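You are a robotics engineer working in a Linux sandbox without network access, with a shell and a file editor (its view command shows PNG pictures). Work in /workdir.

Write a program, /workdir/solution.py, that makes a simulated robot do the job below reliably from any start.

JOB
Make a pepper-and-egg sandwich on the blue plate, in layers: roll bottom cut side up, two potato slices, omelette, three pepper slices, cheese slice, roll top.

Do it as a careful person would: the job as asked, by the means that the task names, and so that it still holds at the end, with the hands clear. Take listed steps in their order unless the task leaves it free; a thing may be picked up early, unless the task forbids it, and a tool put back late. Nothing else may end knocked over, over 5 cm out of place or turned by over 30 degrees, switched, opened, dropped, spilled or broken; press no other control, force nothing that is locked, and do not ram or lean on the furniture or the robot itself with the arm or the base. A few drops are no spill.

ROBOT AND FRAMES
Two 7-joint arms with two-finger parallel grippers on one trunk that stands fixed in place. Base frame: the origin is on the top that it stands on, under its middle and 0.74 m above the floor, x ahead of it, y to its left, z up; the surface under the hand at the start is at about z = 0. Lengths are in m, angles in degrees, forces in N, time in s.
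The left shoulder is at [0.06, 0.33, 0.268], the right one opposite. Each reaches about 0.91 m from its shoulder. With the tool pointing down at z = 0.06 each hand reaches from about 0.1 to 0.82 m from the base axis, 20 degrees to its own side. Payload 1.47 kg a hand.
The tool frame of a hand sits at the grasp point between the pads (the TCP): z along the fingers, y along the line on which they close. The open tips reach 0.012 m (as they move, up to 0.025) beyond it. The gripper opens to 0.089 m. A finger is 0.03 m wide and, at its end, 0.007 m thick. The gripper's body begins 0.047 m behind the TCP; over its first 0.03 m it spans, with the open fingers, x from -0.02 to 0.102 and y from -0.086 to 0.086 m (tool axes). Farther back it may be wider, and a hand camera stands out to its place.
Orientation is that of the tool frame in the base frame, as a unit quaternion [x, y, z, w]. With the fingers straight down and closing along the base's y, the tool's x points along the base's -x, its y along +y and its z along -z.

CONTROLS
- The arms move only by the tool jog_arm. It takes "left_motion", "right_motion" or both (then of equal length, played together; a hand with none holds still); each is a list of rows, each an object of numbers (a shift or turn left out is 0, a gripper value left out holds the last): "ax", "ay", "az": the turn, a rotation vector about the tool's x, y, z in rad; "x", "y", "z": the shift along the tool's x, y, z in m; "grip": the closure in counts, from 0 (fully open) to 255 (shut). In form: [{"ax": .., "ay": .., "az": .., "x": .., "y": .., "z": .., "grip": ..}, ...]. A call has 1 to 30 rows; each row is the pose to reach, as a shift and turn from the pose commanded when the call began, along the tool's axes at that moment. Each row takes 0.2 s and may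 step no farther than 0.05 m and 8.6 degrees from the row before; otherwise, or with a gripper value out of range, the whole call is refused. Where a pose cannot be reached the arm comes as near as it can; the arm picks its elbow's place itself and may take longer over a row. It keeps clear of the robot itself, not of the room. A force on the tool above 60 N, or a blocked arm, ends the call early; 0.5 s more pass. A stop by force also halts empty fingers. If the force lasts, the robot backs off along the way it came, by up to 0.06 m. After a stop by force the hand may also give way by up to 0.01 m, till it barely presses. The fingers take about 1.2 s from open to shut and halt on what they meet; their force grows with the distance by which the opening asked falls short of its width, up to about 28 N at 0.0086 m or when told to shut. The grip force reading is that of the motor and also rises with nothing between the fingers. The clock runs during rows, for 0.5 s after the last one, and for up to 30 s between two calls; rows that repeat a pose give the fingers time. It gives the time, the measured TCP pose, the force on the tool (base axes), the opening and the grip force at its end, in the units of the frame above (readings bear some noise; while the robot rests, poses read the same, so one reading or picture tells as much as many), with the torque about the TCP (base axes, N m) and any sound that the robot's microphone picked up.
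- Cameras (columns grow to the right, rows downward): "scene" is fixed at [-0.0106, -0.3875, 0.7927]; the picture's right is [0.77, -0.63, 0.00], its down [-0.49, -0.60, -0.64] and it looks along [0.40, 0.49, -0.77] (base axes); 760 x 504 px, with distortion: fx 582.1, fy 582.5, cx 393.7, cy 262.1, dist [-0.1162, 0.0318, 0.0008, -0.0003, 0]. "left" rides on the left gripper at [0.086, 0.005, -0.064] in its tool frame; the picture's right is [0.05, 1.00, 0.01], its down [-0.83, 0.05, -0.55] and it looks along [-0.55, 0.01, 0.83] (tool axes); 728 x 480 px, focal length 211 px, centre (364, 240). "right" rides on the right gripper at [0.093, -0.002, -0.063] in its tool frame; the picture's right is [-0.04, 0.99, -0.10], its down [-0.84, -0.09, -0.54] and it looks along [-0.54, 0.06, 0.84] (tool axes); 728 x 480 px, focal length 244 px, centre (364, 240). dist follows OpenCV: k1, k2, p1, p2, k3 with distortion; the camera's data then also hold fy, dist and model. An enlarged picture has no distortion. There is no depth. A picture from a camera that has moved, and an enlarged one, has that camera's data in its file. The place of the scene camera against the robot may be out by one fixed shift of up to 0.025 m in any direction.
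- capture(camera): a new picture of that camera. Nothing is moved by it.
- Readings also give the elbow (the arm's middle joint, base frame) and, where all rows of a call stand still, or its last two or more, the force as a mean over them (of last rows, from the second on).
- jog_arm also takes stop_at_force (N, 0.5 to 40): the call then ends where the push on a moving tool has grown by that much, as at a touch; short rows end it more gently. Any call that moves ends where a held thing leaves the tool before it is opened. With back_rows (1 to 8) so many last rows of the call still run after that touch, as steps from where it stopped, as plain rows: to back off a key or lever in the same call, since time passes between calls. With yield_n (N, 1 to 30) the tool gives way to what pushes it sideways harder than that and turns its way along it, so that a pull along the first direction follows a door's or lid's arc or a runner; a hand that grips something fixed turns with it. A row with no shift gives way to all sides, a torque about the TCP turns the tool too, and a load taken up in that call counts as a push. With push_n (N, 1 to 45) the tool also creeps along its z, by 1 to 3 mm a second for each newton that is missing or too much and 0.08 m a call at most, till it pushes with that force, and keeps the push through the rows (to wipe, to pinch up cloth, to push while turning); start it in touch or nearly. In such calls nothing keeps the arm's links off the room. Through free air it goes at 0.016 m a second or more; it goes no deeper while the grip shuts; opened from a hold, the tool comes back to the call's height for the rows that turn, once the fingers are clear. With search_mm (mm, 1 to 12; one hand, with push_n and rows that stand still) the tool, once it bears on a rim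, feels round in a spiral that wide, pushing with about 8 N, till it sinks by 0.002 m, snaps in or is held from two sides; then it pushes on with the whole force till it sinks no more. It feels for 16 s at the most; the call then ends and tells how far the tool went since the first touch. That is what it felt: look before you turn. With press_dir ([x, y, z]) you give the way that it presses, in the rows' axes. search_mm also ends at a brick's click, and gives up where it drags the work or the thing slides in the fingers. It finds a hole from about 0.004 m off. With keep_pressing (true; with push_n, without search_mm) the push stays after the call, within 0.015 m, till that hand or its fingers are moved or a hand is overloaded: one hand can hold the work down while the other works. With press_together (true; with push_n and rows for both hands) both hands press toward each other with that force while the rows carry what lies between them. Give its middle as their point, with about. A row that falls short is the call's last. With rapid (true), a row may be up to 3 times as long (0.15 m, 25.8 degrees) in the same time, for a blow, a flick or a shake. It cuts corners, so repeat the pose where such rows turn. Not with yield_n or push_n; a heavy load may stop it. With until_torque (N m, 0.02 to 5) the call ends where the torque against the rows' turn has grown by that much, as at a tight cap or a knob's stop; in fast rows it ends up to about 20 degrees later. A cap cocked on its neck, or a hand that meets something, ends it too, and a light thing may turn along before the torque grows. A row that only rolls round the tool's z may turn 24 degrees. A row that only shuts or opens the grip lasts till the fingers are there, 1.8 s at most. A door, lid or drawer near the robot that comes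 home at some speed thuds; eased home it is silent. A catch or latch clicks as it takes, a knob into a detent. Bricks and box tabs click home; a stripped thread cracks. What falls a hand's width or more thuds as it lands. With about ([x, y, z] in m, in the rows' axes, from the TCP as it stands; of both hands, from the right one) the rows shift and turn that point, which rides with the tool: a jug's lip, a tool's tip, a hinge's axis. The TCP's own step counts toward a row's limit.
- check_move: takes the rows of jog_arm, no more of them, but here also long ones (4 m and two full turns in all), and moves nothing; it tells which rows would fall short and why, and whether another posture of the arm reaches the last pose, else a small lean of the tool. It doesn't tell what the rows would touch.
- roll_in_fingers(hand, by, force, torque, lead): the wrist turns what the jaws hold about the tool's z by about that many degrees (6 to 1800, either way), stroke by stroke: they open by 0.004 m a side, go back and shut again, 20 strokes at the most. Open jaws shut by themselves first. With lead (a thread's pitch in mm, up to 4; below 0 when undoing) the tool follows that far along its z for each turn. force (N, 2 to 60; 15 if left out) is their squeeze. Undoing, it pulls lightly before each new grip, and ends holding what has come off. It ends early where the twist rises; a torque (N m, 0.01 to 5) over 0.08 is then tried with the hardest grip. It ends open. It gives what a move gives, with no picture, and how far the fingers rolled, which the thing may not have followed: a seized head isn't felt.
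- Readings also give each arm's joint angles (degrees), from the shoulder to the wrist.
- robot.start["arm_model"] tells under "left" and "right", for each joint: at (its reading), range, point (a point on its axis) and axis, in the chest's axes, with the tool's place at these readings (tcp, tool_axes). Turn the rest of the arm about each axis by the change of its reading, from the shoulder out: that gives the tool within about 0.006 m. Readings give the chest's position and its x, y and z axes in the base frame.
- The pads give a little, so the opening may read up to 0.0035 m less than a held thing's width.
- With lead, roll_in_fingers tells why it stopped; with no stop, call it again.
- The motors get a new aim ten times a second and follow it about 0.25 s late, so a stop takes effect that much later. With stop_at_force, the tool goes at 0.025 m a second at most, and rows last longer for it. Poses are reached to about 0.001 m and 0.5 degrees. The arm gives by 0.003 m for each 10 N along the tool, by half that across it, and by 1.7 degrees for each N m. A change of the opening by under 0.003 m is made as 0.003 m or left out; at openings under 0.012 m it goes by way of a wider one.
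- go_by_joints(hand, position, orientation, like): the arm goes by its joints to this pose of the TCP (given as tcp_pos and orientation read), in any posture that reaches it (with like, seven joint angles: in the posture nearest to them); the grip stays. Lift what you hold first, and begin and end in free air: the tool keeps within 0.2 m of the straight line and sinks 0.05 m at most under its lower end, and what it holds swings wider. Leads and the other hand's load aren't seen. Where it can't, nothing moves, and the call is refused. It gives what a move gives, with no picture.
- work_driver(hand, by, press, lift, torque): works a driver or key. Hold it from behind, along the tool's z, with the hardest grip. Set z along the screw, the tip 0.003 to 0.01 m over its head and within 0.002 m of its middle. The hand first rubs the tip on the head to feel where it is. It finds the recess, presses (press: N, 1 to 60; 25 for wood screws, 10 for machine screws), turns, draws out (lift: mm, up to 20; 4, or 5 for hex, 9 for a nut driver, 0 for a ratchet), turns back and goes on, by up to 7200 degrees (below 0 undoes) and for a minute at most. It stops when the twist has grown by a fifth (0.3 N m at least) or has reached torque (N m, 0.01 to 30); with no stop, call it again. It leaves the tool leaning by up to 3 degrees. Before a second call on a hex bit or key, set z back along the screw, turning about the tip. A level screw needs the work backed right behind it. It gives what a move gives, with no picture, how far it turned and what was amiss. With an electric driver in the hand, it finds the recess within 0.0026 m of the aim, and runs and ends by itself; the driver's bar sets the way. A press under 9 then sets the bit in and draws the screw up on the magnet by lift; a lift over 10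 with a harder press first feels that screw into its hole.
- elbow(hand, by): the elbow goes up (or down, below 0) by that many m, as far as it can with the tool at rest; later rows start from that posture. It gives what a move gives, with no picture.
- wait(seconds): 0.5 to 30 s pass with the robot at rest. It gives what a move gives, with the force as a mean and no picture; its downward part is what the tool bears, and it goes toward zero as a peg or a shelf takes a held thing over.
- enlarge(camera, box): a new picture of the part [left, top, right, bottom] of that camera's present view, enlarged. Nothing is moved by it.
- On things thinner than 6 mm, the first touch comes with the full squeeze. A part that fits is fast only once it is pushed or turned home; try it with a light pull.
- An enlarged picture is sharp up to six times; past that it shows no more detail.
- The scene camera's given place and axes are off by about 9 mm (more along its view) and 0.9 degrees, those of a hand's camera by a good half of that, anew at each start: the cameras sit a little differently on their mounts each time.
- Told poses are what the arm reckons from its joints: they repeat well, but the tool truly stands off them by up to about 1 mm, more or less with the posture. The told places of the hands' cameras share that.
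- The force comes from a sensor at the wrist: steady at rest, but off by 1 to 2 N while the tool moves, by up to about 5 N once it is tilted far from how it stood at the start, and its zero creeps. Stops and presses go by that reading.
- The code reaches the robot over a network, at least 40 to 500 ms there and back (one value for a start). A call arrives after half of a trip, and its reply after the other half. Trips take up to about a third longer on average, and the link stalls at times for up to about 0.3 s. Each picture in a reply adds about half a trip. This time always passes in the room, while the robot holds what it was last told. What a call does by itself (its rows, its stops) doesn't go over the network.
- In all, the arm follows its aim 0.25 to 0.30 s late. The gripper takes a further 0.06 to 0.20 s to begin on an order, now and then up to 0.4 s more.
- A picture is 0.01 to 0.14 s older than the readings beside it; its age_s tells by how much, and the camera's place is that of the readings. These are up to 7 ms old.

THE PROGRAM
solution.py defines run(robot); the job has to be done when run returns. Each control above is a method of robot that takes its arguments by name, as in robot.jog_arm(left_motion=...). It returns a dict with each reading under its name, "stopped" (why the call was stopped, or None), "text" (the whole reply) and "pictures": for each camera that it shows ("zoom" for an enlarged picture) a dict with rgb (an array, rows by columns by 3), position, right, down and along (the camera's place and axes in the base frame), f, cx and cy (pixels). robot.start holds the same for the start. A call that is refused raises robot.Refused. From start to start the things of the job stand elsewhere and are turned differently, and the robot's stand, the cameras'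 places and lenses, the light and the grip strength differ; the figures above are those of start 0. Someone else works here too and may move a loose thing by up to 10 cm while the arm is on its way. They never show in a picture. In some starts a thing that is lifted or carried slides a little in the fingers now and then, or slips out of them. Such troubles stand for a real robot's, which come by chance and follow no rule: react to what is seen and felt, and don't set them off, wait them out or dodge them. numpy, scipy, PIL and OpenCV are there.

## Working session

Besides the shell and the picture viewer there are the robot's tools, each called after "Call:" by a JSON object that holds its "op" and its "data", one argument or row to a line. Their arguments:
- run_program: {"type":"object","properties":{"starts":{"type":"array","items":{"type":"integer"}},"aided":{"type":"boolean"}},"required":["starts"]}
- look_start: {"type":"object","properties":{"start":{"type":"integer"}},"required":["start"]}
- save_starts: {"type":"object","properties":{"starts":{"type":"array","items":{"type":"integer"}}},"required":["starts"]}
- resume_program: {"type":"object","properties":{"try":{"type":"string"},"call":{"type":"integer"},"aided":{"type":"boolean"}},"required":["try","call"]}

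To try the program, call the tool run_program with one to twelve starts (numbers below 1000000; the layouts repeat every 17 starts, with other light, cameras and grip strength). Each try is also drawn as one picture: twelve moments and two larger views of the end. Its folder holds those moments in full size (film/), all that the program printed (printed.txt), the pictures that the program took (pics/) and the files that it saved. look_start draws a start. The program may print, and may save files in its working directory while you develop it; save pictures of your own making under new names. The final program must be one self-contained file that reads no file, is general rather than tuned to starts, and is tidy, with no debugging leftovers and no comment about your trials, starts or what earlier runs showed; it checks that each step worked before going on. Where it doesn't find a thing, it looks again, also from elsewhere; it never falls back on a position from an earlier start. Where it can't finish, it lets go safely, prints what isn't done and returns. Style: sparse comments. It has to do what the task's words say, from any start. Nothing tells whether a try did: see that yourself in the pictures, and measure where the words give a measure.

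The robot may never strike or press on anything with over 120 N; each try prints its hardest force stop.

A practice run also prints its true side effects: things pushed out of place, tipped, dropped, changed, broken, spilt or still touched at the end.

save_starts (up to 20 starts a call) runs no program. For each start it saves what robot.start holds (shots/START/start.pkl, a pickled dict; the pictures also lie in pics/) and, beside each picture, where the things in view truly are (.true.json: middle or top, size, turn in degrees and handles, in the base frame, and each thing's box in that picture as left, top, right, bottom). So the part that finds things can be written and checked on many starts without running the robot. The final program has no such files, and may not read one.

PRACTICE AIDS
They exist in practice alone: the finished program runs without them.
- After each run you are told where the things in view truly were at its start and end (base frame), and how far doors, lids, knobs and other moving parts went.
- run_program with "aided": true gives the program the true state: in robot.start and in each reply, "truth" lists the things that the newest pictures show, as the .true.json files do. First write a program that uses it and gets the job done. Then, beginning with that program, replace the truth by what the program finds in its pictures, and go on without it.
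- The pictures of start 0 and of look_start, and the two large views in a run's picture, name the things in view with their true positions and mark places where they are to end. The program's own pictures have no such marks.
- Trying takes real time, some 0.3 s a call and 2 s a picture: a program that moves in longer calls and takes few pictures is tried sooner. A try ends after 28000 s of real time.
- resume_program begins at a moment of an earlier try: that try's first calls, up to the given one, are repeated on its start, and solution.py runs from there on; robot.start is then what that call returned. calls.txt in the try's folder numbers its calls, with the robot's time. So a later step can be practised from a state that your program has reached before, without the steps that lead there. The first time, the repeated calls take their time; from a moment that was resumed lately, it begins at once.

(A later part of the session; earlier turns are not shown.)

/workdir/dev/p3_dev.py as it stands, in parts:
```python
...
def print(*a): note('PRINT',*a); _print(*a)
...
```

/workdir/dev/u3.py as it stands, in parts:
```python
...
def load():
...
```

View /workdir/dev/o.png

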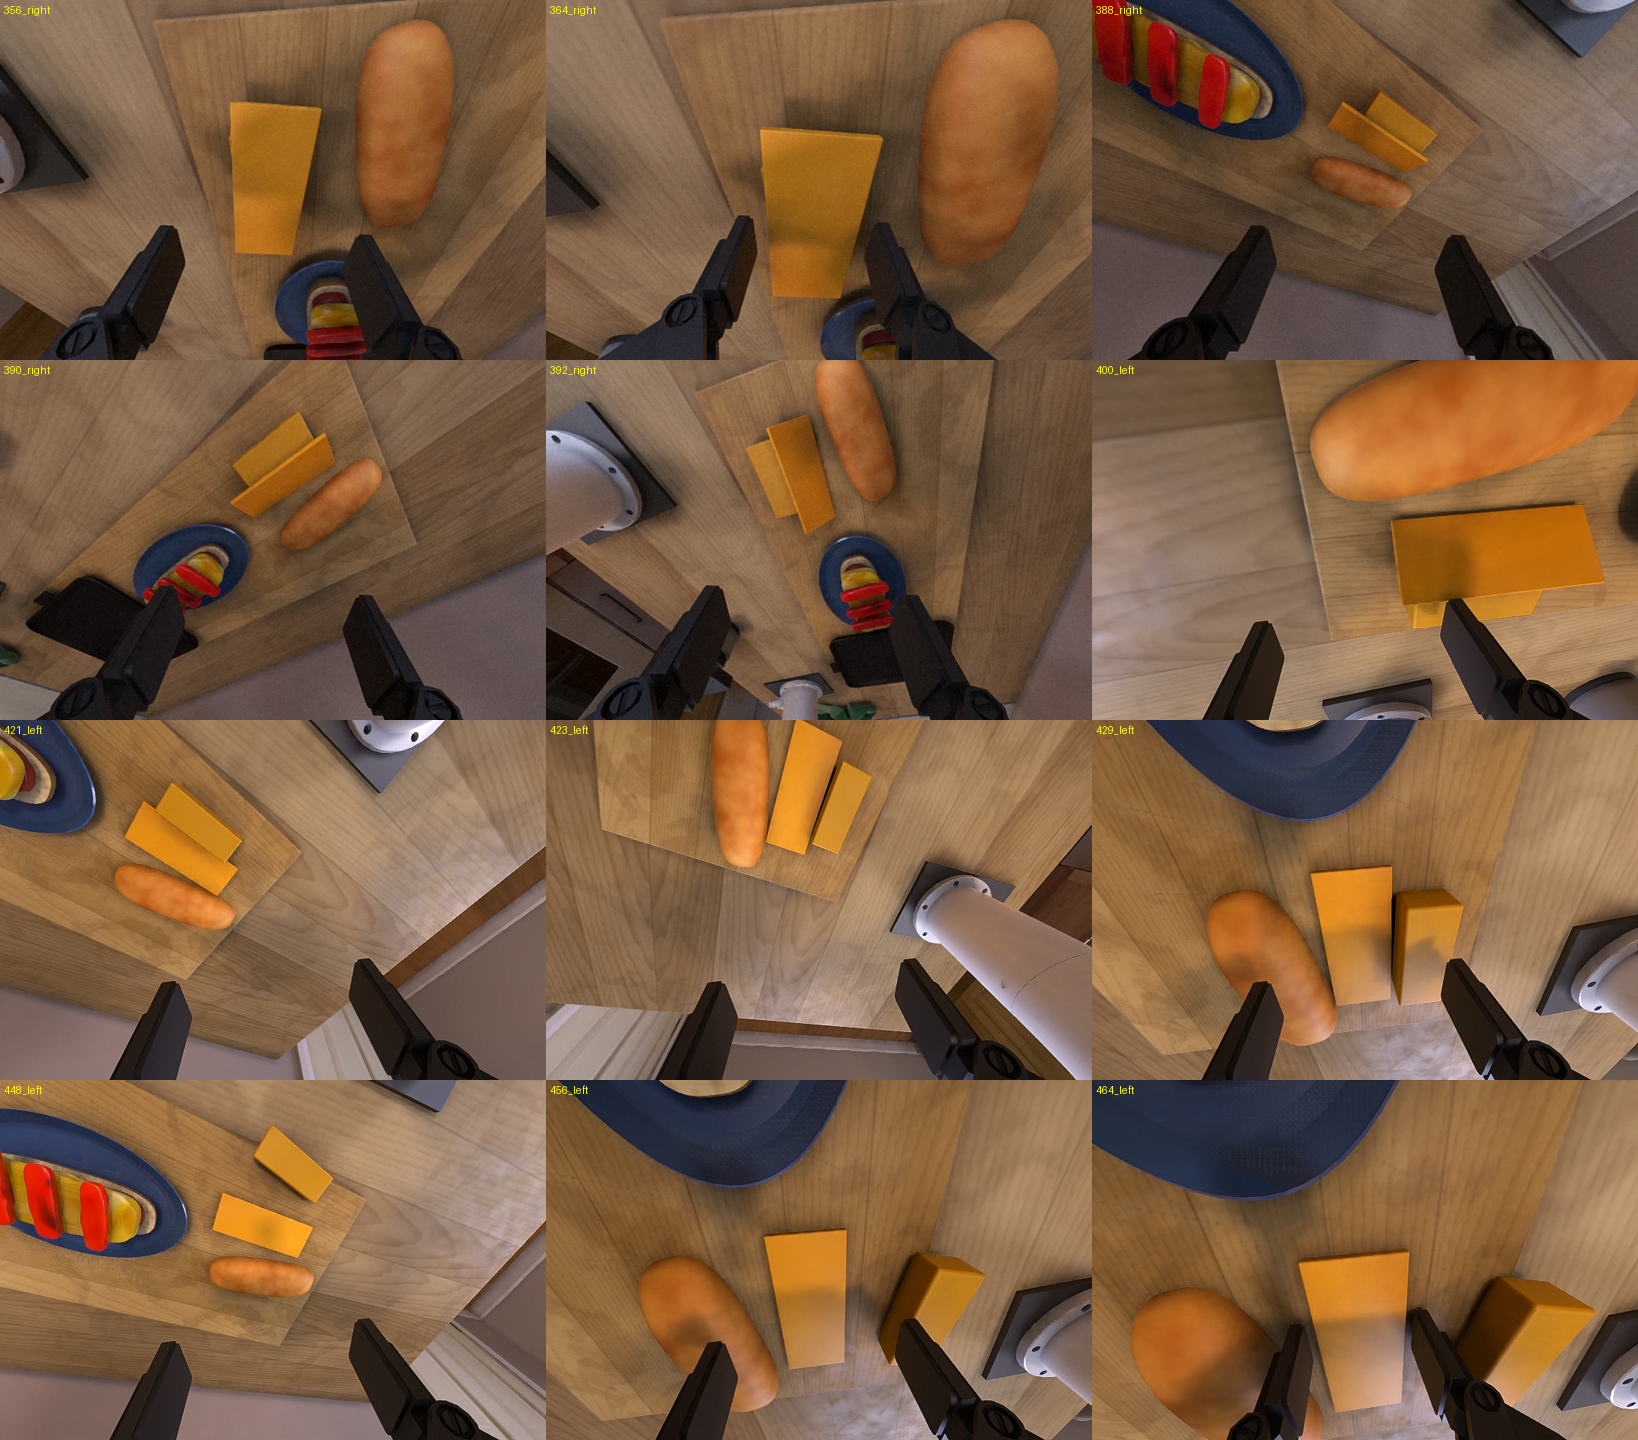

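```bash
cd /workdir; cat dev/p1_vision.py
```

```text
"""Builds a pepper-and-egg sandwich on the blue plate, guided by the hand cameras and by touch."""
from collections import Counter
from contextlib import suppress
from copy import copy
from dataclasses import dataclass, replace
from itertools import combinations, islice

import cv2
import numpy as np
from scipy import fft, ndimage
from scipy.spatial.transform import Rotation

MM = 0.001
UP = np.array([0.0, 0.0, 1.0])
DOWNWARD = np.diag([-1.0, 1.0, -1.0])
OPEN = 0.0887


def turn(degrees, axis="z"):
    return Rotation.from_euler(axis, degrees, degrees=True).as_matrix()


def spin(vector):
    return Rotation.from_rotvec(vector).as_matrix()


def slant(rot):
    return np.degrees(np.arccos(min(abs(rot[2, 2]), 1.0)))


def wrap(degrees, period=180):
    return (degrees + period / 2) % period - period / 2


def tip_reach(opening):
    """How far the finger tips stand beyond the TCP; they swing on 55 mm links."""
    return np.sqrt(0.055 ** 2 - (opening / 2 - 0.009) ** 2) - 0.0297


# ---------------------------------------------------------------- things

@dataclass(frozen=True)
class Kind:
    name: str
    size: tuple                        # usual length, width and height
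    squareness: float                  # exponent of the outline, a superellipse
    rings: tuple                       # (share of the height, share of the outline) of what shows as its edge
    tint: tuple                        # usual redness and yellowness, then their spreads
    rough: float = 1.2 * MM            # how far the true outline strays from the model
    contrast: tuple = (0.7, 1.5, 1.0)  # what brightness, redness and yellowness count for at its edge
    vary: float = 0.04                 # by what share its size may differ
    bare: float = 50                   # the percentage of its face that is free of glare and of other things


DOME = tuple((h, (1 - h ** 2.4) ** (1 / 2.4)) for h in (0, 0.25, 0.45, 0.62, 0.76, 0.87, 0.95, 0.99))
FACE, SLAB = ((1, 1),), ((0, 1), (1, 1))
PILLOW = ((0.25, 1), (0.9, 1), (1, 0.95))
BOTTOM = Kind("roll bottom", (0.160, 0.058, 0.017), 3.0, FACE, (0.15, 0.32, 0.08, 0.12))
POTATO = Kind("potato slice", (0.061, 0.043, 0.011), 2.0, ((0.97, 0.97),), (0.24, 0.58, 0.10, 0.17), 1.5 * MM)
OMELETTE = Kind("omelette", (0.139, 0.056, 0.015), 5.0, PILLOW, (0.2, 0.85, 0.11, 0.25), 2.5 * MM)
PEPPER = Kind("pepper slice", (0.063, 0.019, 0.009), 4.0, PILLOW, (1.25, 0.75, 0.25, 0.35), 1.5 * MM, (0, 1, 0),
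              bare=10)
CHEESE = Kind("cheese slice", (0.125, 0.050, 0.005), 40.0, ((0.9, 1),), (0.32, 0.85, 0.12, 0.35))
LID = Kind("roll top", (0.160, 0.058, 0.027), 3.0, DOME, (0.39, 0.65, 0.10, 0.2), 1.5 * MM)
PLATE = Kind("blue plate", (0.228, 0.139, 0.017), 2.0, ((0.72, 1), (0.84, 1)), (-0.22, -0.36, 0.15, 0.15),
             contrast=(0.1, 1, 1), bare=20)
GRIDDLE = Kind("griddle", (0.252, 0.234, 0.013), 14.0, ((0.9, 1),), (0.05, 0.05, 0.15, 0.15), 3 * MM,
               vary=0.09, bare=20)


@dataclass(eq=False)
class Thing:
    kind: Kind
    pos: np.ndarray
    rot: np.ndarray
    size: np.ndarray

    @property
    def yaw(self):
        return np.degrees(np.arctan2(self.rot[1, 0], self.rot[0, 0]))

    @property
    def tilt(self):
        return slant(self.rot)

    @property
    def top(self):
        return self.pos[2] + self.size[2] / 2

    @property
    def foot(self):
        return self.pos[2] - self.size[2] / 2

    @property
    def peak(self):
        return self.pos[2] + np.abs(self.rot[2]) @ self.size / 2

    def ring(self):
        angle = np.linspace(0, 2 * np.pi, 48, endpoint=False)
        circle = np.c_[np.cos(angle), np.sin(angle)]
        return circle / np.linalg.norm(circle, self.kind.squareness, axis=1, keepdims=True) * self.size[:2] / 2

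    def corners(self, rings=None):
        ring = self.ring()
        return np.vstack([np.c_[ring * share, np.full(len(ring), (height - 0.5) * self.size[2])]
                          for height, share in rings or self.kind.rings])

    def to_base(self, points):
        return points @ self.rot.T + self.pos

    def distance(self, points):
        """How far the points lie outside the footprint; below 0 inside."""
        hull = cv2.convexHull((self.to_base(self.corners(SLAB))[:, :2] / MM).astype(np.float32))
        return np.array([-cv2.pointPolygonTest(hull, (x / MM, y / MM), True) * MM for x, y, *_ in points])

    def unrolled(self):
        """The same thing rolled about its length till it lies flat or stands on edge."""
        along, across = self.rot[:, 0], turn(self.yaw)[:, 1]
        order = [0, 1, 2] if abs(self.rot[:, 1] @ across) > 0.57 else [0, 2, 1]
        return replace(self, rot=np.c_[along, across, np.cross(along, across)], size=self.size[order])

    def covers(self, point):
        return self.distance([point])[0] < 0


def lying(kind, pos, yaw, size=None):
    return Thing(kind, np.array(pos, float), turn(yaw), np.array(kind.size if size is None else size))


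# ---------------------------------------------------------------- seeing

@dataclass(eq=False)
class Mount:
    """Place and axes of a hand's camera in its tool frame."""
    pos: np.ndarray
    rot: np.ndarray


class View:
    """A picture from a hand's camera, with a mask of what the gripper leaves free."""

    def __init__(self, picture, mount, tool_pos, tool_rot, opening):
        self.mount, self.tool_pos, self.tool_rot = mount, tool_pos, tool_rot
        self.f, self.centre = picture["f"], np.array([picture["cx"], picture["cy"]]) - 0.5
        self.rgb = cv2.GaussianBlur(picture["rgb"].astype(np.float32), (0, 0), 0.7) + 20
        self.free = np.zeros(self.rgb.shape[:2], np.uint8)
        self.free[3:-3, 3:-3] = 1
        tip, inner = tip_reach(opening), opening / 2
        for side in (-1, 1):
            for ys, zs in (((inner - 0.001, inner + 0.011), (tip - 0.045, tip + 0.001)),
                           ((inner - 0.005, inner + 0.04), (-0.065, tip - 0.04)),
                           ((0, 0.07), (-0.08, -0.055))):
                box = np.array([[x, side * y, z] for x in (-0.016, 0.016) for y in ys for z in zs])
                self.blank(self.free, box @ tool_rot.T + tool_pos)

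    @property
    def pos(self):
        return self.tool_pos + self.tool_rot @ self.mount.pos

    @property
    def rot(self):
        return self.tool_rot @ self.mount.rot

    def project(self, points):
        local = (points - self.pos) @ self.rot
        return np.clip(self.centre + self.f * local[..., :2] / np.maximum(local[..., 2:], MM), -4000, 4000)

    def blank(self, mask, points):
        hull = cv2.convexHull(self.project(points).round().astype(np.int32))
        cv2.fillConvexPoly(mask, hull, 0)
        cv2.polylines(mask, [hull], True, 0, 3)

    def without(self, things):
        """The same view, ignoring what these things cover."""
        view = copy(self)
        view.free = self.free.copy()
        for thing in things:
            self.blank(view.free, thing.to_base(thing.corners(DOME if thing.kind is LID else SLAB)))
        return view


def sample(image, pixels):
    flat = pixels.astype(np.float32).reshape(len(pixels), -1, 2)
    return cv2.remap(image, flat, None, cv2.INTER_LINEAR, borderMode=cv2.BORDER_REPLICATE).reshape(
        pixels.shape[:-1] + image.shape[2:])


OUTLINE_POINTS = 72
OPPONENTS = np.float32([[1 / 3, 1 / 3, 1 / 3], [1, -1, 0], [0.5, 0.5, -1]]).T  # brightness, redness, yellowness


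def outline(thing, view):
    """Points on the visible outline: in the thing's frame, in the picture, and their outward normals."""
    corners = thing.corners()
    hull = cv2.convexHull(view.project(thing.to_base(corners)).astype(np.float32), returnPoints=False)[:, 0]
    loop = corners[np.r_[hull, hull[0]]]
    run = np.r_[0, np.cumsum(np.linalg.norm(np.diff(loop, axis=0) / np.sqrt(thing.size[[0, 1, 1]]), axis=1))]
    at = (np.arange(OUTLINE_POINTS) + 0.5) / OUTLINE_POINTS * run[-1]
    points = np.column_stack([np.interp(at, run, column) for column in loop.T])
    along = np.diff(view.project(thing.to_base(loop)), axis=0)[np.searchsorted(run, at) - 1]
    normals = along[:, ::-1] * [1, -1] / (np.linalg.norm(along, axis=1, keepdims=True) + 1e-9)
    pixels = view.project(thing.to_base(points))
    seen = sample(view.free, pixels) > 0
    return points[seen], pixels[seen], normals[seen]


def edge_strength(kind, view, pixels, normals, offsets):
    """Colour change across the outline, for each point and each offset along its normal."""
    across = pixels[:, None] + offsets[:, None] * normals[:, None]
    along = (normals[:, ::-1] * [1, -1])[:, None]
    profile = sum(sample(view.rgb, across + k * along) for k in (-1.5, 0, 1.5))
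    step = offsets[1] - offsets[0]
    change = ndimage.gaussian_filter1d(profile, 0.7 / step, axis=1, order=1, mode="nearest") / step
    level = ndimage.uniform_filter1d(profile, int(16 / step) | 1, axis=1, mode="nearest")
    if kind is PEPPER:
        level = level[..., :1]
    return np.linalg.norm(change / level @ OPPONENTS * kind.contrast, axis=2)


def edge_equations(thing, view, search):
    """Weighted linear equations that draw the outline to the nearest strong edges."""
    points, pixels, normals = outline(thing, view)
    if len(points) < 8:
        return np.zeros((0, 8)), np.zeros((0, 6)), np.zeros(0), np.zeros(0)
    local = (thing.to_base(points) - view.pos) @ view.rot
    depth = local[:, 2:]
    slope = view.f / depth * np.c_[normals, -np.sum(normals * local[:, :2] / depth, axis=1)]
    scale = np.linalg.norm(slope, axis=1)
    spread = np.clip(max(search, thing.kind.rough) * scale, 1.2, 16)
    offsets = np.arange(-np.ceil(2.5 * spread.max()) - 2, np.ceil(2.5 * spread.max()) + 2.1, 1 / 3)
    strength = edge_strength(thing.kind, view, pixels, normals, offsets)
    peaks = np.where(strength >= ndimage.maximum_filter1d(strength, 5, axis=1), strength, 0)
    best = np.argmax(np.sqrt(peaks) * np.exp(-0.5 * (offsets / spread[:, None]) ** 2), axis=1)
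    found = peaks[np.arange(len(best)), best]
    noise = np.hypot(0.5, scale * thing.kind.rough / 2)[:, None]
    own = slope @ view.rot.T @ thing.rot
    by_thing = np.c_[own, np.cross(points, own), own[:, :2] * points[:, :2]]
    by_mount = np.c_[-slope, np.cross(slope, local)]
    return by_thing / noise, by_mount / noise, offsets[best] / noise[:, 0], 0.25 * found ** 2 / (found ** 2 + 0.02 ** 2)


def slack(shift=(15, 15, 8), tilt=(0.3, 0.3), yaw=15, size=0.04):
    """How far a fit may stray from its first guess, in mm, degrees and shares of the size."""
    return np.r_[np.array(shift) * MM, np.radians([*tilt, yaw]), size, size]


MOUNT_SLACK = np.r_[4 * MM, 4 * MM, 7 * MM, [np.radians(0.5)] * 3]


def fit(things, views, slacks, searches=(5, 3, 2, 1.5, 1, 1), mounts=()):
    """Moves the things, and the given camera mounts, till their outlines lie on edges in all views."""
    sigma = np.concatenate([*slacks, *[MOUNT_SLACK] * len(mounts)])
    moved = np.zeros(len(sigma))
    first = {part: 8 * i for i, part in enumerate(things)}
    first.update({mount: 8 * len(things) + 6 * i for i, mount in enumerate(mounts)})
    for search in searches:
        blocks = []
        for thing in things:
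            for view in views:
                by_thing, by_mount, gap, weight = edge_equations(thing, view, search * MM)
                block = np.zeros((len(gap), len(sigma)))
                block[:, first[thing]:first[thing] + 8] = by_thing
                if view.mount in first:
                    block[:, first[view.mount]:first[view.mount] + 6] = by_mount
                blocks.append((block * sigma, gap, weight))
        matrix, gap, weight = map(np.concatenate, zip(*blocks))
        step = np.zeros(len(sigma))
        for tolerance in (3 * search, 1.5 * search, max(search / 2, 1.2), max(search / 3, 1.2)):
            weighted = matrix.T * weight / (1 + ((gap - matrix @ step) / tolerance) ** 2)
            step = np.linalg.solve(weighted @ matrix + np.eye(len(sigma)), weighted @ gap - moved)
        moved += step
        for part, start in first.items():
            change = (step * sigma)[start:start + 8]
            part.pos = part.pos + part.rot @ change[:3]
            part.rot = part.rot @ spin(change[3:6])
            if isinstance(part, Thing):
                part.size = part.size * np.r_[1 + change[6:], 1]


def support(thing, views):
    """The share of the visible outline that lies on an edge, and how much of the outline is visible."""
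    scores = []
    offsets = np.arange(-8, 8.1, 0.5)
    for view in views:
        points, pixels, normals = outline(thing, view)
        if len(points) >= 8:
            strength = edge_strength(thing.kind, view, pixels, normals, offsets)
            depth = (thing.to_base(points) - view.pos) @ view.rot[:, 2:]
            near = np.abs(offsets) <= 0.7 + thing.kind.rough * view.f / depth
            peak = np.max(strength * near * (strength >= ndimage.maximum_filter1d(strength, 5, axis=1)), axis=1)
            scores.extend(peak ** 2 / (peak ** 2 + (2 * np.median(strength, axis=1)) ** 2 + 0.012 ** 2))
    return np.sum(scores) / max(len(scores), 0.4 * OUTLINE_POINTS), len(scores) / OUTLINE_POINTS


def tint_error(kind, rgb):
    tint = (np.log(rgb) @ OPPONENTS)[..., 1:]
    return np.sum(((tint - kind.tint[:2]) / kind.tint[2:]) ** 2, axis=-1)


def belief(thing, views):
    """About 1 where outline, colour and size all agree with the pictures; under 0.5 where they don't."""
    errors = []
    for view in views:
        pixels = view.project(thing.to_base(thing.corners(((0.9, 0.35), (0.9, 0.6), (0.9, 0.8)))))
        pixels = pixels[sample(view.free, pixels) > 0]
        if len(pixels) >= 12:
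            errors.append(np.percentile(tint_error(thing.kind, sample(view.rgb, pixels)), thing.kind.bare))
    if not errors:
        return 0.0
    misfit = np.abs(np.log(np.sort(thing.size) / np.sort(thing.kind.size))).max()
    return support(thing, views)[0] - 0.015 * np.percentile(errors, 30) - 25 * max(misfit - thing.kind.vary, 0) ** 2


class Plan:
    """The edges and colours that some views show, as seen from above on a level plane."""

    CELL = 2 * MM

    def __init__(self, views, height, area):
        self.height = height
        self.xs, self.ys = np.arange(*area[0], self.CELL), np.arange(*area[1], self.CELL)
        grid = np.stack(np.meshgrid(self.xs, self.ys, height, indexing="ij"), -1)[:, :, 0].astype(np.float32)
        edges, rgb, total = 0, 1e-3, 1e-5
        for view in views:
            pixels = view.project(grid)
            image = sample(view.rgb, pixels)
            steep = (view.pos[2] - height) / np.linalg.norm(grid - view.pos, axis=2)
            weight = cv2.erode(sample(view.free, pixels), np.ones((3, 3))) * steep ** 4
            shades = np.log(image) @ OPPONENTS * np.float32(Kind.contrast)
            dx, dy = np.gradient(cv2.GaussianBlur(shades, (0, 0), 0.7), axis=(0, 1))
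            power = np.sum(dx ** 2 + dy ** 2, axis=2)
            edges = edges + weight * np.sum((dx + 1j * dy) ** 2, axis=2) / (power + 0.025 ** 2)
            rgb, total = rgb + weight[..., None] * image, total + weight
        self.edges, self.rgb = edges / total, rgb / total[..., None]

    def guesses(self, kind, count):
        """The likeliest poses for a kind, by matching its outline and colour at every turn."""
        half = int(0.6 * np.hypot(*kind.size[:2]) / self.CELL) + 3
        shape = [fft.next_fast_len(n + 2 * half) for n in self.edges.shape]
        edges = fft.fft2(self.edges.astype(np.complex64), shape)
        colour = fft.fft2(np.exp(-tint_error(kind, self.rgb) / 8).astype(np.float32), shape)
        steps = np.arange(half, -half - 1, -1) * self.CELL
        yaws = np.arange(0, 180, 5 if kind.size[0] > 0.1 else 10)
        scores = []
        for yaw in yaws:
            own = (steps[:, None] + 1j * steps) * np.exp(-1j * np.radians(yaw))
            level = np.linalg.norm([2 * own.real / kind.size[0], 2 * own.imag / kind.size[1]], kind.squareness, axis=0)
            dx, dy = np.gradient(level)
            slope = np.hypot(dx, dy) + 1e-9
            band = np.exp(-0.5 * ((level - 1) / slope) ** 2) / np.sqrt(slope)
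            match = edges * fft.fft2((band / band.sum() * ((dx - 1j * dy) / slope) ** 2).astype(np.complex64), shape)
            match += colour * fft.fft2(((level < 1) * 0.25 / np.sum(level < 1)).astype(np.float32), shape)
            scores.append(fft.ifft2(match).real[half:half + len(self.xs), half:half + len(self.ys)])
        best, turned = np.max(scores, axis=0), np.argmax(scores, axis=0)
        peaks = sorted(np.argwhere(best == ndimage.maximum_filter(best, 11)), key=lambda p: -best[tuple(p)])
        z = self.height - (outline_share(kind) - 0.5) * kind.size[2]
        return [lying(kind, [self.xs[i], self.ys[j], z], yaws[turned[i, j]]) for i, j in peaks[:count]]


def outline_share(kind):
    return 0.35 if kind is LID else np.mean([height for height, _ in kind.rings])


def free_slack(thing):
    if thing.kind in (BOTTOM, LID) or thing.tilt > 4:
        return slack(tilt=(10, 6))
    return slack(size=thing.kind.vary)


LENGTHWISE = np.linspace(-0.54, 0.54, 13)  # the long sides of a thing that has slid endwise still match


def refit(thing, views, freedom, searches=(4, 3, 2, 1.5, 1), shifts=(0,)):
    """The best of some fits that begin shifted by shares of the thing's length, as (belief, thing)."""
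    fits = [replace(thing, pos=thing.pos + shift * thing.size[0] * thing.rot[:, 0]) for shift in shifts]
    for guess in fits:
        fit([guess], views, [freedom], searches)
    return max(((belief(guess, views), guess) for guess in fits),
               key=lambda pair: pair[0] - np.linalg.norm(pair[1].pos - thing.pos))


def search(kind, views, foot, area, count):
    """Candidates for a kind that lies about at that height in the area, as (belief, thing)."""
    for guess in Plan(views, foot + outline_share(kind) * kind.size[2], area).guesses(kind, count):
        score, thing = refit(guess, views, free_slack(guess),
                             (15, 15, 10, 5, 3) if kind is GRIDDLE else (7, 7, 5, 3, 2, 1.5, 1))
        if 0.2 < score < 0.85 and kind not in (PLATE, GRIDDLE):
            tipped = refit(thing, views, slack((15, 15, 15), (20, 15), size=0.02), (10, 7, 5, 3, 2, 1.5, 1))
            if tipped[0] > score + 0.06 and tipped[1].tilt > 6:
                score, thing = tipped
        yield score, thing.unrolled() if kind is PEPPER else thing


def red_lumps(views, space):
    """Guesses at pepper slices in any pose, from where in the space the views see red."""
    grid = np.stack(np.meshgrid(*(np.arange(*span, 3 * MM) for span in space), indexing="ij"), -1)
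    votes = sum(sample(view.free * np.sign(10 - tint_error(PEPPER, view.rgb)), view.project(grid)) for view in views)
    labels, _ = ndimage.label(votes > 1.5)
    for label in np.flatnonzero(np.bincount(labels.ravel()) > 60)[1:]:
        points = grid[labels == label]
        x, y, z = np.linalg.eigh(np.cov(points.T))[1][:, -1]
        for roll in (0, 60, 120):
            rot = Rotation.from_euler("ZY", [np.arctan2(y, x), -np.arcsin(z)]).as_matrix() @ turn(roll, "x")
            yield Thing(PEPPER, points.mean(axis=0), rot, np.array(PEPPER.size))
```

```bash
cd /workdir; cat dev/p3_dev.py; cat dev/mk.sh; ls dev; python3 - <<E
import json,glob
for s in sorted(glob.glob('shots/*'),key=lambda s:int(s.split('/')[1]))[:40]:
    seen={}
    for f in glob.glob(s+'/pics/*.true.json'):
        d=json.load(open(f))
        for t in (d if isinstance(d,list) else d.get('things',d)):
            if isinstance(t,dict) and 'che' in t.get('name',''): seen[t['name']]=t
    print(s,[(k,{a:b for a,b in v.items() if a not in('box','name')}) for k,v in seen.items()])
E
```

```text
# ---- dev logging
import pickle, sys
LOG=[]; TRUTH=[]; TXT=[]
def note(*a): TXT.append(' '.join(map(str,a)))
def mm(v): return '['+' '.join(f'{x*1000:.1f}' for x in v)+']'
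TN={'pepper slice':'roasted pepper slice','blue plate':'blue oval plate','griddle':'black griddle'}
def err(t):
    c=[u for u in TRUTH if u['name']==TN.get(t.kind.name,t.kind.name)]
    s=f'{t.kind.name} {mm(t.pos)} y{t.yaw:.0f} t{t.tilt:.0f} s{mm(t.size[:2])}'
    if not c: return s
    u=min(c,key=lambda u:np.linalg.norm(u['centre']-t.pos))
    return s+f" ERR {mm(t.pos-u['centre'])} y{wrap(t.yaw-u['yaw']):.0f} t{t.tilt-u['tilt']:.0f}"
_look=Hand.look
def look(self):
    class Rb:
        def capture(_,camera):
            r=robot.capture(camera=camera); p=dict(r['pictures'][camera]); p['rgb']=cv2.imencode('.png',p['rgb'])[1]
            TRUTH[:]=[t for t in r.get('truth',[]) if 'size' in t]
            LOG.append(dict(tag=tag,side=camera,pic=p,pos=self.pos,quat=self.read('orientation'),w=self.opening,truth=list(TRUTH),mount=(self.mount.pos,self.mount.rot),fits=[]))
            return r
    tag=sys._getframe(1).f_code.co_name.replace('survey_views','survey')
    robot=self.robot; self.robot=Rb()
    try: v=_look(self)
    finally: self.robot=robot
    v.index=len(LOG)-1
    return v
Hand.look=look
_belief=belief
_refit=refit
def refit(t0,views,*a,**k):
    b,t=_refit(t0,views,*a,**k); who=sys._getframe(1).f_code.co_name
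    if who not in('search','update','<listcomp>','<lambda>','<genexpr>') and len(views)==1:
        note(f'  #{views[-1].index} {who} b{b:.2f} v{support(t,views)[1]:.1f} d{mm((t.pos-t0.pos)@t0.rot)}',err(t)); LOG[views[-1].index]['fits'].append((t.kind.name,t.pos,t.rot,t.size))
    return b,t
def wrapm(cls,name,after):
    f=getattr(cls,name)
    def g(self,*a,**k):
        r=f(self,*a,**k); after(self,r,*a,**k); return r
    setattr(cls,name,g)
def state(h): return f"t{h.reply['time']} {mm(h.pos)} w{h.opening*1000:.1f}/{h.asked*1000:.1f} g{h.squeeze} Fz{h.read('force')[2]}"
wrapm(Hand,'feel',lambda s,r,pos,*a,**k:note('  feel',r,'left',mm(s.pos-pos),state(s)))
wrapm(Hand,'set_opening',lambda s,r,w:sys._getframe(2).f_code.co_name=='pinch' and note('    close',state(s)))
wrapm(Cook,'choose_hand',lambda s,r,g:note(f'GRIP {s.hand.side} {g.manner} merit {g.merit*1000:.1f} gaps {(g.opening-g.width)*1000:.1f} lean {np.degrees(np.arcsin(-r[2,0])):.0f}'))
wrapm(Hand,'pinch',lambda s,r,w,*a:note(f'  pinch {w*1000:.1f}',r,state(s),s.side,s.read('joint angles').round().astype(int)))
wrapm(Hand,'jog',lambda s,r,rows,**k:(not r and not k) and note('  STOP',s.reply['stopped'][:75],state(s)))
wrapm(Cook,'carry',lambda s,r,h,pos,*a,**k:note('  carry',mm(s.hand.pos-pos),state(s.hand)))
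wrapm(Hand,'settle',lambda s,r:note('    settled',state(s)))
wrapm(Hand,'free_side',lambda s,r:note('  free_side',r,state(s)))
def upd(s,r,views,*a,**k):
    note('update',[v.index for v in views])
    TRUTH[:]=sum((LOG[v.index]['truth'] for v in views),[])
    for t in s.things+s.stack:
        note(f'    b{_belief(t,views):.2f}','S' if t in s.stack else '',err(t))
        for v in views: LOG[v.index]['fits'].append((t.kind.name,t.pos,t.rot,t.size))
wrapm(Cook,'update',upd)
_print=print
def print(*a): note('PRINT',*a); _print(*a)
_run=run
def run(robot):
    try: _run(robot)
    finally:
        pickle.dump(LOG,open('log.pkl','wb')); open('notes.txt','w').write('\n'.join(TXT)+'\n')


_build=Cook.build
def build(self):
    try: _build(self)
    finally:
        note('END'); [note('   S',err(t)) for t in self.stack]
Cook.build=build
cd /workdir/dev; cat p1_vision.py p2_task.py > ../solution.py; [ "$1" = final ] || cat p3_dev.py $1 >> ../solution.py; python3 -m py_compile ../solution.py; rm -rf ../__pycache__
aided1.py
base.py
cache
common.py
ed.py
ev.sh
final_033.txt
final_049.txt
final_051.txt
final_074.txt
final_077.txt
final_089.txt
gaps.pkl
gaps.py
gone.pkl
gone.py
h.png
layers.py
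lst.py
mk.sh
multi.py
n.sh
o.png
o2.png
oa.png
old_p2.txt
p1_v23.txt
p1_v29.txt
p1_v63.txt
p1_v74.txt
p1_vision.py
p2_task.py
p2_v23.txt
p2_v29.txt
p2_v33.txt
p2_v49.txt
p2_v63.txt
p2_v74.txt
p3_dev.py
pinches.py
probe.py
probe2.py
rec.py
rec2.py
rec3.py
rec4.py
rec5.py
rec6.py
rep.py
sc0.png
sc12.png
sc18.png
sc6.png
sheet.py
show.py
slide.pkl
slide.py
slide2.py
slide3.py
slides.py
stats.py
surveyonly.py
swing.pkl
swing.py
t1.py
t10.py
t2.py
t3.py
t4.py
t5.py
t6.py
t7.py
t8.py
t9.py
tc.py
tp.py
tq.py
u1.py
u2.log
u2.py
u3.py
u4.py
u5.py
u6.py
v1.py
v2.py
widths.py
x1.py
x10.py
x11.py
x12.py
x13.py
x14.py
x15.py
x16.py
x17.py
x18.py
x19.py
x2.py
x20.py
x3.py
x4.py
x5.py
x6.py
x7.py
x8.py
x9.py
shots/0 [('cheese slice', {'centre': [0.245, 0.243, 0.038], 'size': [0.125, 0.05, 0.005], 'yaw': 107.0, 'tilt': 0, 'foot_top_z': [0.036, 0.041]}), ('cheddar block', {'centre': [0.242, 0.247, 0.024], 'size': [0.092, 0.037, 0.024], 'yaw': 97.0, 'tilt': 0, 'foot_top_z': [0.011, 0.036]})]
shots/1 [('cheese slice', {'centre': [0.232, 0.186, 0.037], 'size': [0.125, 0.05, 0.005], 'yaw': -99.0, 'tilt': 0, 'foot_top_z': [0.035, 0.04]}), ('cheddar block', {'centre': [0.23, 0.187, 0.022], 'size': [0.083, 0.033, 0.025], 'yaw': 92.0, 'tilt': 0, 'foot_top_z': [0.01, 0.035]})]
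shots/2 [('cheese slice', {'centre': [0.197, 0.18, 0.036], 'size': [0.125, 0.05, 0.005], 'yaw': -93.0, 'tilt': 0, 'foot_top_z': [0.034, 0.039]})]
shots/3 [('cheese slice', {'centre': [0.222, 0.249, 0.035], 'size': [0.125, 0.05, 0.005], 'yaw': -87.0, 'tilt': 0, 'foot_top_z': [0.033, 0.038]}), ('cheddar block', {'centre': [0.222, 0.252, 0.02], 'size': [0.091, 0.036, 0.026], 'yaw': 102.0, 'tilt': 0, 'foot_top_z': [0.007, 0.033]})]
shots/4 [('cheese slice', {'centre': [0.297, 0.199, 0.029], 'size': [0.125, 0.05, 0.005], 'yaw': -174.0, 'tilt': 0, 'foot_top_z': [0.026, 0.031]}), ('cheddar block', {'centre': [0.294, 0.194, 0.014], 'size': [0.08, 0.032, 0.024], 'yaw': 161.0, 'tilt': 0, 'foot_top_z': [0.002, 0.026]})]
shots/5 [('cheese slice', {'centre': [0.272, 0.159, 0.027], 'size': [0.125, 0.05, 0.005], 'yaw': -65.0, 'tilt': 0, 'foot_top_z': [0.025, 0.03]}), ('cheddar block', {'centre': [0.277, 0.157, 0.013], 'size': [0.086, 0.034, 0.023], 'yaw': 117.0, 'tilt': 0, 'foot_top_z': [0.002, 0.025]})]
shots/6 [('cheese slice', {'centre': [0.274, 0.156, 0.037], 'size': [0.125, 0.05, 0.005], 'yaw': -108.0, 'tilt': 0, 'foot_top_z': [0.035, 0.04]})]
shots/7 [('cheese slice', {'centre': [0.275, 0.248, 0.031], 'size': [0.125, 0.05, 0.005], 'yaw': 82.0, 'tilt': 0, 'foot_top_z': [0.028, 0.033]})]
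shots/8 [('cheese slice', {'centre': [0.198, 0.132, 0.033], 'size': [0.125, 0.05, 0.005], 'yaw': 88.0, 'tilt': 0, 'foot_top_z': [0.031, 0.036]}), ('cheddar block', {'centre': [0.201, 0.132, 0.018], 'size': [0.086, 0.035, 0.026], 'yaw': -94.0, 'tilt': 0, 'foot_top_z': [0.005, 0.031]})]
shots/9 [('cheese slice', {'centre': [0.3, 0.225, 0.038], 'size': [0.125, 0.05, 0.005], 'yaw': -174.0, 'tilt': 0, 'foot_top_z': [0.035, 0.04]}), ('cheddar block', {'centre': [0.3, 0.231, 0.022], 'size': [0.079, 0.032, 0.026], 'yaw': -173.0, 'tilt': 0, 'foot_top_z': [0.01, 0.035]})]
shots/10 [('cheese slice', {'centre': [0.29, 0.18, 0.029], 'size': [0.125, 0.05, 0.005], 'yaw': 0.0, 'tilt': 0, 'foot_top_z': [0.026, 0.031]}), ('cheddar block', {'centre': [0.29, 0.183, 0.015], 'size': [0.091, 0.036, 0.024], 'yaw': 160.0, 'tilt': 0, 'foot_top_z': [0.003, 0.026]})]
shots/11 [('cheese slice', {'centre': [0.254, 0.257, 0.032], 'size': [0.125, 0.05, 0.005], 'yaw': 86.0, 'tilt': 0, 'foot_top_z': [0.029, 0.034]}), ('cheddar block', {'centre': [0.253, 0.259, 0.017], 'size': [0.089, 0.036, 0.026], 'yaw': 93.0, 'tilt': 0, 'foot_top_z': [0.004, 0.029]})]
shots/12 [('cheese slice', {'centre': [0.224, 0.213, 0.033], 'size': [0.125, 0.05, 0.005], 'yaw': 12.0, 'tilt': 0, 'foot_top_z': [0.031, 0.036]}), ('cheddar block', {'centre': [0.226, 0.216, 0.018], 'size': [0.092, 0.037, 0.026], 'yaw': 18.0, 'tilt': 0, 'foot_top_z': [0.005, 0.031]})]
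shots/13 [('cheese slice', {'centre': [0.254, 0.196, 0.037], 'size': [0.125, 0.05, 0.005], 'yaw': 2.0, 'tilt': 0, 'foot_top_z': [0.034, 0.039]}), ('cheddar block', {'centre': [0.25, 0.197, 0.023], 'size': [0.084, 0.034, 0.022], 'yaw': -152.0, 'tilt': 0, 'foot_top_z': [0.012, 0.034]})]
shots/14 [('cheese slice', {'centre': [0.229, 0.207, 0.03], 'size': [0.125, 0.05, 0.005], 'yaw': 113.0, 'tilt': 0, 'foot_top_z': [0.027, 0.032]}), ('cheddar block', {'centre': [0.224, 0.208, 0.015], 'size': [0.091, 0.037, 0.023], 'yaw': 107.0, 'tilt': 0, 'foot_top_z': [0.004, 0.027]})]
shots/15 [('cheese slice', {'centre': [0.232, 0.188, 0.027], 'size': [0.125, 0.05, 0.005], 'yaw': 111.0, 'tilt': 0, 'foot_top_z': [0.024, 0.029]}), ('cheddar block', {'centre': [0.228, 0.187, 0.013], 'size': [0.081, 0.032, 0.022], 'yaw': -84.0, 'tilt': 0, 'foot_top_z': [0.002, 0.024]})]
shots/16 [('cheese slice', {'centre': [0.3, 0.245, 0.033], 'size': [0.125, 0.05, 0.005], 'yaw': -104.0, 'tilt': 0, 'foot_top_z': [0.031, 0.036]}), ('cheddar block', {'centre': [0.296, 0.247, 0.018], 'size': [0.087, 0.035, 0.026], 'yaw': 84.0, 'tilt': 0, 'foot_top_z': [0.005, 0.031]})]
shots/17 [('cheese slice', {'centre': [0.245, 0.243, 0.038], 'size': [0.125, 0.05, 0.005], 'yaw': 107.0, 'tilt': 0, 'foot_top_z': [0.036, 0.041]}), ('cheddar block', {'centre': [0.242, 0.247, 0.024], 'size': [0.092, 0.037, 0.024], 'yaw': 97.0, 'tilt': 0, 'foot_top_z': [0.011, 0.036]})]
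shots/18 [('cheese slice', {'centre': [0.232, 0.186, 0.037], 'size': [0.125, 0.05, 0.005], 'yaw': -99.0, 'tilt': 0, 'foot_top_z': [0.035, 0.04]}), ('cheddar block', {'centre': [0.23, 0.187, 0.022], 'size': [0.083, 0.033, 0.025], 'yaw': 92.0, 'tilt': 0, 'foot_top_z': [0.01, 0.035]})]
shots/19 [('cheese slice', {'centre': [0.197, 0.18, 0.036], 'size': [0.125, 0.05, 0.005], 'yaw': -93.0, 'tilt': 0, 'foot_top_z': [0.034, 0.039]})]
```

```bash
cd /workdir; cp dev/p1_vision.py dev/p1_v89.txt; cp dev/p2_task.py dev/p2_v89.txt; bash dev/mk.sh; for f in x14 x15 x16 x17 x18 x19 x20; do echo "== $f"; cat dev/$f.py | cut -c1-220 | head -30; done; cat dev/layers.py
```

```text
== x14

# staged pinch experiment
Hand.look=_look; refit=_refit; Cook.update=[c.cell_contents for c in Cook.update.__closure__ if c.cell_contents.__name__=='update'][0]
REC=[]
SCH=[(7,7.5,8,8.5,9,9.5,10),(7,8,9,10),(7,8.5,10),(7,10)]
def run(robot):
    cook=Cook(robot); cook.first_survey()
    for kind in (LID,BOTTOM):
      try:
        thing=cook.find(kind)[0]
        if thing.tilt>4: continue
        grip=cook.plan_grip(thing); twist=cook.choose_hand(grip); h=cook.hand; W=grip.width
        def rd(n):
            out=[(round((W-h.opening)*1000,1),h.squeeze,bool(h.reply['stopped']))]
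            for _ in range(n): h.wait(.5); out.append((round((W-h.opening)*1000,1),h.squeeze,False))
            return out
        for n,sch in enumerate(SCH*5+[None]):
            rot=grip.rot@twist; h.move(h.pos+UP*.04); h.set_opening(OPEN)
            (h.travel if n==0 else h.move)(grip.tcp(rot,.06,OPEN),rot)
            b,seen=refit(thing,[h.look()],slack((6,6,.7),(.5,.5),4,.04))
            change=seen.rot@thing.rot.T; grip=replace(grip,foot=seen.pos+change@(grip.foot-thing.pos),rot=change@grip.rot); thing.pos,thing.rot=seen.pos,seen.rot; rot=grip.rot@twist
            REC.append(dict(kind=kind.name,W=W,seen=seen.size[1],steps=[]))
            if sch is None or seen.size[1]<W-2.8*MM: break
            A=W-9*MM
            h.set_opening(grip.opening); h.move(grip.tcp(rot,.012,A),rot); h.feel(grip.tcp(rot,-.004,grip.opening))
            h.move(h.pos-rot[:,2]*(tip_reach(A)-tip_reach(grip.opening))+UP*(.6 if kind is LID else 2)*MM); p=h.pos
            for d in sch:
                t=h.reply['time']; h.set_opening(W-d*MM); t=h.reply['time']-t; REC[-1]['steps'].append((d,t,rd(3)))
            h.glide(p+UP*.005); REC[-1]['steps'].append((0,0,rd(3))); h.glide(p); h.set_opening(grip.opening)
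      except Setback as e: _print(e)
== x15

# carry cycles with the rolls
REC=[]; CUR=[None]
Hand.look=_look; refit=_refit; Cook.update=[c.cell_contents for c in Cook.update.__closure__ if c.cell_contents.__name__=='update'][0]
def rec(s,tag):
    if CUR[0] is not None and s.asked<0.053: CUR[0]['asked']=s.asked; CUR[0]['seq'].append((tag,s.reply['time'],round(s.opening*1000,1),s.squeeze,(s.reply['stopped'] or '')[:60],round(s.pos[2]*1000,1)))
wrapm(Hand,'jog',lambda s,r,rows,**k:rec(s,'g' if 'grip' in rows[0] else 'f' if k else 'm'))
wrapm(Hand,'wait',lambda s,r,*a:rec(s,'w'))
def run(robot):
    cook=Cook(robot); cook.first_survey(); dead=set()
    try:
        for kind in (LID,BOTTOM):
            for n in range(8):
                if kind in dead: continue
                CUR[0]=dict(kind=kind.name,seq=[]); REC.append(CUR[0])
                try:
                    thing=cook.find(kind)[0]; held=cook.pick(thing); h=cook.hand; origin=h.pos-UP*.0015,h.rot; CUR[0]['k']=len(CUR[0]['seq']); CUR[0]['z']=origin[0][2]
                    cook.bring(held,*cook.tool_pose(held,cook.target(held,0)))
                    cook.things.append(cook.lay(held,*origin)); cook.tried.clear(); CUR[0]['end']='ok'; cook.roll_openings[kind]+=0.6*MM
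                    cook.things[-1].pos[2]=thing.pos[2]
                except Setback as e:
                    CUR[0]['end']=str(e); CUR[0]=None; cook.let_go()
                except NotSeen: dead.add(kind)
    finally: pickle.dump(REC,open('rec.pkl','wb'))
    raise SystemExit
== x16


_pick=Cook.pick
rng=np.random.default_rng()
def pick(self,thing):
    mode=rng.integers(3) if not self.tried else 2
    if mode==0:
        d=rng.choice([-1,1])*rng.uniform(0.012,0.5*thing.size[0]); thing.pos=thing.pos+d*thing.rot[:,0]; _print('INJECT seen',thing.kind.name,round(d*1000))
    held=_pick(self,thing)
    if mode==1 and thing.size[0]>0.1:
        d=rng.choice([-1,1])*rng.uniform(0.012,0.03); held.pos=held.pos+d*held.rot[:,0]; _print('INJECT held',thing.kind.name,round(d*1000))
    return held
Cook.pick=pick
== x17


# lid beside the board's edge
PARTS=((LID,0),)
wrapm(Cook,'roll_opening',lambda s,r,k,w,sh:note(f'  opening {r*1000:.1f} width {w*1000:.1f} short {sh*27:.1f} deeper {s.deeper*1000:.1f}'))
wrapm(Cook,'nudge',lambda s,r,*a:note('  NUDGED'))
def _run(robot):
    cook=Cook(robot); cook.first_survey()
    for n in range(3):
        note('SETUP')
        for k in range(5):
            try:
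                held=cook.pick(cook.find(LID)[0])
                t=lying(LID,[0.165,0.195-0.03*n,cook.board+0.0135],88,held.size)
                pos,rot=cook.tool_pose(held,t); h=cook.hand
                cook.bring(held,pos,rot); cook.carry(held,pos+UP*.002,rot,.01); h.set_opening(.066); cook.let_go(); cook.look_around(t.pos); break
            except Setback as e: print('setup',e); cook.let_go()
        cook.tried.clear(); cook.deeper=0; cook.slipped=False; note('TEST'); _print('TEST')
        try: cook.build()
        except (Setback,NotSeen) as e: print('FAILED',e); break
        cook.things.append(cook.laid.pop(0))
    raise SystemExit
== x18


def run(robot):
    c=Cook(robot); h=c.hand
    def show(t): _print(t,h.pos.round(3),h.read('joint angles').round(),h.reply['stopped'],h.shortfalls)
    h.rise(); show('rise'); c.look_around(h.pos); show('looked')
    raise SystemExit
== x19


PARTS=((LID,0),)
def _run(robot):
    cook=Cook(robot); cook.first_survey()
    for n in range(3):
        if n==2: cook.hands[1].shortfalls=1
        try:
            t=cook.find(LID)[0]; tg=cook.target(t,0)
            held=cook.pick(t); h=cook.hand; origin=h.pos-[.004,0,0],h.rot
            pos,rot=cook.tool_pose(held,tg); h.look(); e0=err(cook.in_hand(held))
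            cook.carry(held,above(h.pos,0.125),None,0.015); h.look(); e1=err(cook.in_hand(held)).split('ERR')[-1]
            cook.bring(held,pos,rot); h.look()
            _print(n,h.side,'slant',round(slant(rot)),'g',h.squeeze,e0[9:],'|',e1,'|',err(cook.in_hand(held)).split('ERR')[-1])
            if n==2: cook.lay(held,pos,rot); break
            t=cook.lay(held,*origin); cook.let_go(); cook.look_around(t.pos)
        except Setback as e: print(n,cook.hand.side,e); cook.let_go()
        cook.tried.clear(); cook.deeper=0; cook.slipped=False
    raise SystemExit
== x20


def run(robot):
    cook=Cook(robot); cook.first_survey(); R,Lh=cook.hands
    t=cook.find(LID)[0]; g=cook.plan_grip(t); _print(err(t),t.rot[:,2].round(2))
    cook.use(R); R.travel(np.array([0.31,0.05,0.16]),downward(105))
    for park,yaw in (((0.33,0.54,0.27),110),((0.42,0.62,0.2),110),((0.2,0.75,0.25),140),((0.5,0.45,0.25),90)):
        Lh.travel(np.array(park),downward(yaw)); _print('PARK',park,Lh.read('joint angles').round(),Lh.read('elbow').round(2))
        for flip in (0,180):
            for lean in (0,):
                rot=g.rot@turn(flip)@turn(lean,'y')
                hover,pos=(g.tcp(rot,h,g.opening) for h in (0.05,0)); places=[above(hover,TRAVEL_HEIGHT),hover,pos]
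                pose,_=R.way(places[0],rot)
                rows=[R.row(*pose(s)) for s in (0.25,0.5,0.75)]+[R.row(p,rot) for p in places]
                _print(flip,lean,rot[:,0].round(1),round(R.awkwardness(pos,rot),1),robot.check_move(right_motion=rows)['text'][:400])
    raise SystemExit
import sys,glob,cv2,json,numpy as np
cols=[]
for d in sorted(glob.glob('/workdir/runs/'+sys.argv[1])):
    fs=sorted(glob.glob(d+'/pics/*.png'),key=lambda f:int(f.split('/')[-1].split('_')[0]))
    extra=dict(a.split('=') for a in sys.argv[2:]).get(d.split('start')[-1],'0,0').split(',')
    ims=[]
    for k in (-25-int(extra[0]),-9-int(extra[1]),-1):
        im=cv2.imread(fs[k])[70:330,234:494]; im=(255*(im/255.)**0.7).astype(np.uint8)
        im=cv2.resize(im,(190,190),interpolation=cv2.INTER_AREA); ims.append(im)
    cv2.putText(ims[0],d.split('start')[-1],(4,16),0,.55,(255,255,255),2); cols.append(np.vstack(ims)); print(d[-3:],len(fs),end='; ')
cv2.imwrite('/workdir/dev/o.png',np.hstack(cols))
```

Call:
{"op": "run_program", "data": {
  "starts": [714016,714009],
  "aided": true
}}

```text
start 714016: the program ran to its end; ended at 518 s after 281 calls; force stops 0; side effects: none; picture: runs/091_start714016/film.png
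truly, at the start (base frame, m): roll bottom middle [0.55, 0.145, 0.01], turned 51.0 degrees; potato slice middle [0.336, -0.313, 0.015], turned 149.0 degrees; potato slice middle [0.411, -0.296, 0.015], turned -28.0 degrees; omelette middle [0.264, -0.225, 0.016], turned -98.0 degrees; roasted pepper slice middle [0.349, -0.164, 0.013], turned 68.0 degrees; roasted pepper slice middle [0.382, -0.189, 0.013], turned 47.0 degrees; roasted pepper slice middle [0.438, -0.199, 0.013], turned -150.0 degrees; cheese slice middle [0.3, 0.245, 0.033], turned -104.0 degrees; roll top middle [0.4, 0.252, 0.019], turned -84.0 degrees; blue oval plate middle [0.341, 0.025, 0.014], turned -92.0 degrees; cheddar block middle [0.296, 0.247, 0.018], turned 84.0 degrees; beech cutting board middle [0.362, -0.008, 0.0], turned -96.0 degrees; black griddle middle [0.334, -0.233, 0.011], turned 84.0 degrees
truly, at the end (base frame, m): roll bottom middle [0.341, 0.026, 0.018], turned -92.0 degrees; potato slice middle [0.341, -0.01, 0.033], turned 88.0 degrees; omelette middle [0.342, 0.025, 0.046], turned -92.0 degrees; roasted pepper slice middle [0.341, 0.028, 0.058], turned 178.0 degrees; roasted pepper slice middle [0.34, -0.008, 0.058], turned 178.0 degrees; roasted pepper slice middle [0.343, 0.063, 0.058], turned -2.0 degrees; cheese slice middle [0.342, 0.026, 0.065], turned -92.0 degrees; roll top middle [0.342, 0.026, 0.081], turned -92.0 degrees; blue oval plate middle [0.341, 0.025, 0.014], turned -92.0 degrees; cheddar block middle [0.296, 0.247, 0.018], turned 84.0 degrees; beech cutting board middle [0.362, -0.008, 0.0], turned -96.0 degrees; black griddle middle [0.334, -0.233, 0.011], turned 84.0 degrees

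start 714009: the program ran to its end; ended at 542 s after 323 calls; force stops 0; side effects: none; picture: runs/091_start714009/film.png
truly, at the start (base frame, m): roll bottom middle [0.574, 0.147, 0.013], turned -176.0 degrees; potato slice middle [0.363, -0.298, 0.019], turned -179.0 degrees; potato slice middle [0.44, -0.31, 0.019], turned -26.0 degrees; omelette middle [0.298, -0.248, 0.021], turned -98.0 degrees; roasted pepper slice middle [0.367, -0.201, 0.018], turned -54.0 degrees; roasted pepper slice middle [0.414, -0.192, 0.018], turned -79.0 degrees; roasted pepper slice middle [0.46, -0.199, 0.018], turned 125.0 degrees; cheese slice middle [0.3, 0.225, 0.038], turned -174.0 degrees; roll top middle [0.55, 0.281, 0.022], turned -11.0 degrees; blue oval plate middle [0.357, -0.006, 0.018], turned -105.0 degrees; black griddle middle [0.364, -0.255, 0.016], turned 84.0 degrees; cheddar block middle [0.3, 0.231, 0.022], turned -173.0 degrees; beech cutting board middle [0.376, -0.019, 0.004], turned -94.0 degrees
truly, at the end (base frame, m): roll bottom middle [0.359, -0.006, 0.023], turned 75.0 degrees; potato slice middle [0.348, -0.046, 0.037], turned -103.0 degrees; potato slice middle [0.366, 0.027, 0.037], turned -103.0 degrees; omelette middle [0.358, -0.009, 0.05], turned -104.0 degrees; roasted pepper slice middle [0.368, 0.03, 0.062], turned -14.0 degrees; roasted pepper slice middle [0.351, -0.041, 0.062], turned -14.0 degrees; roasted pepper slice middle [0.358, -0.006, 0.062], turned 165.0 degrees; roll top middle [0.359, -0.005, 0.085], turned 76.0 degrees; blue oval plate middle [0.357, -0.006, 0.018], turned -105.0 degrees; black griddle middle [0.364, -0.255, 0.016], turned 84.0 degrees; cheddar block middle [0.3, 0.231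, 0.022], turned -173.0 degrees; beech cutting board middle [0.376, -0.019, 0.004], turned -94.0 degrees
Trying again: the omelette slipped out of the fingers.
Trying again: the pepper slice is no longer where it was seen.
```

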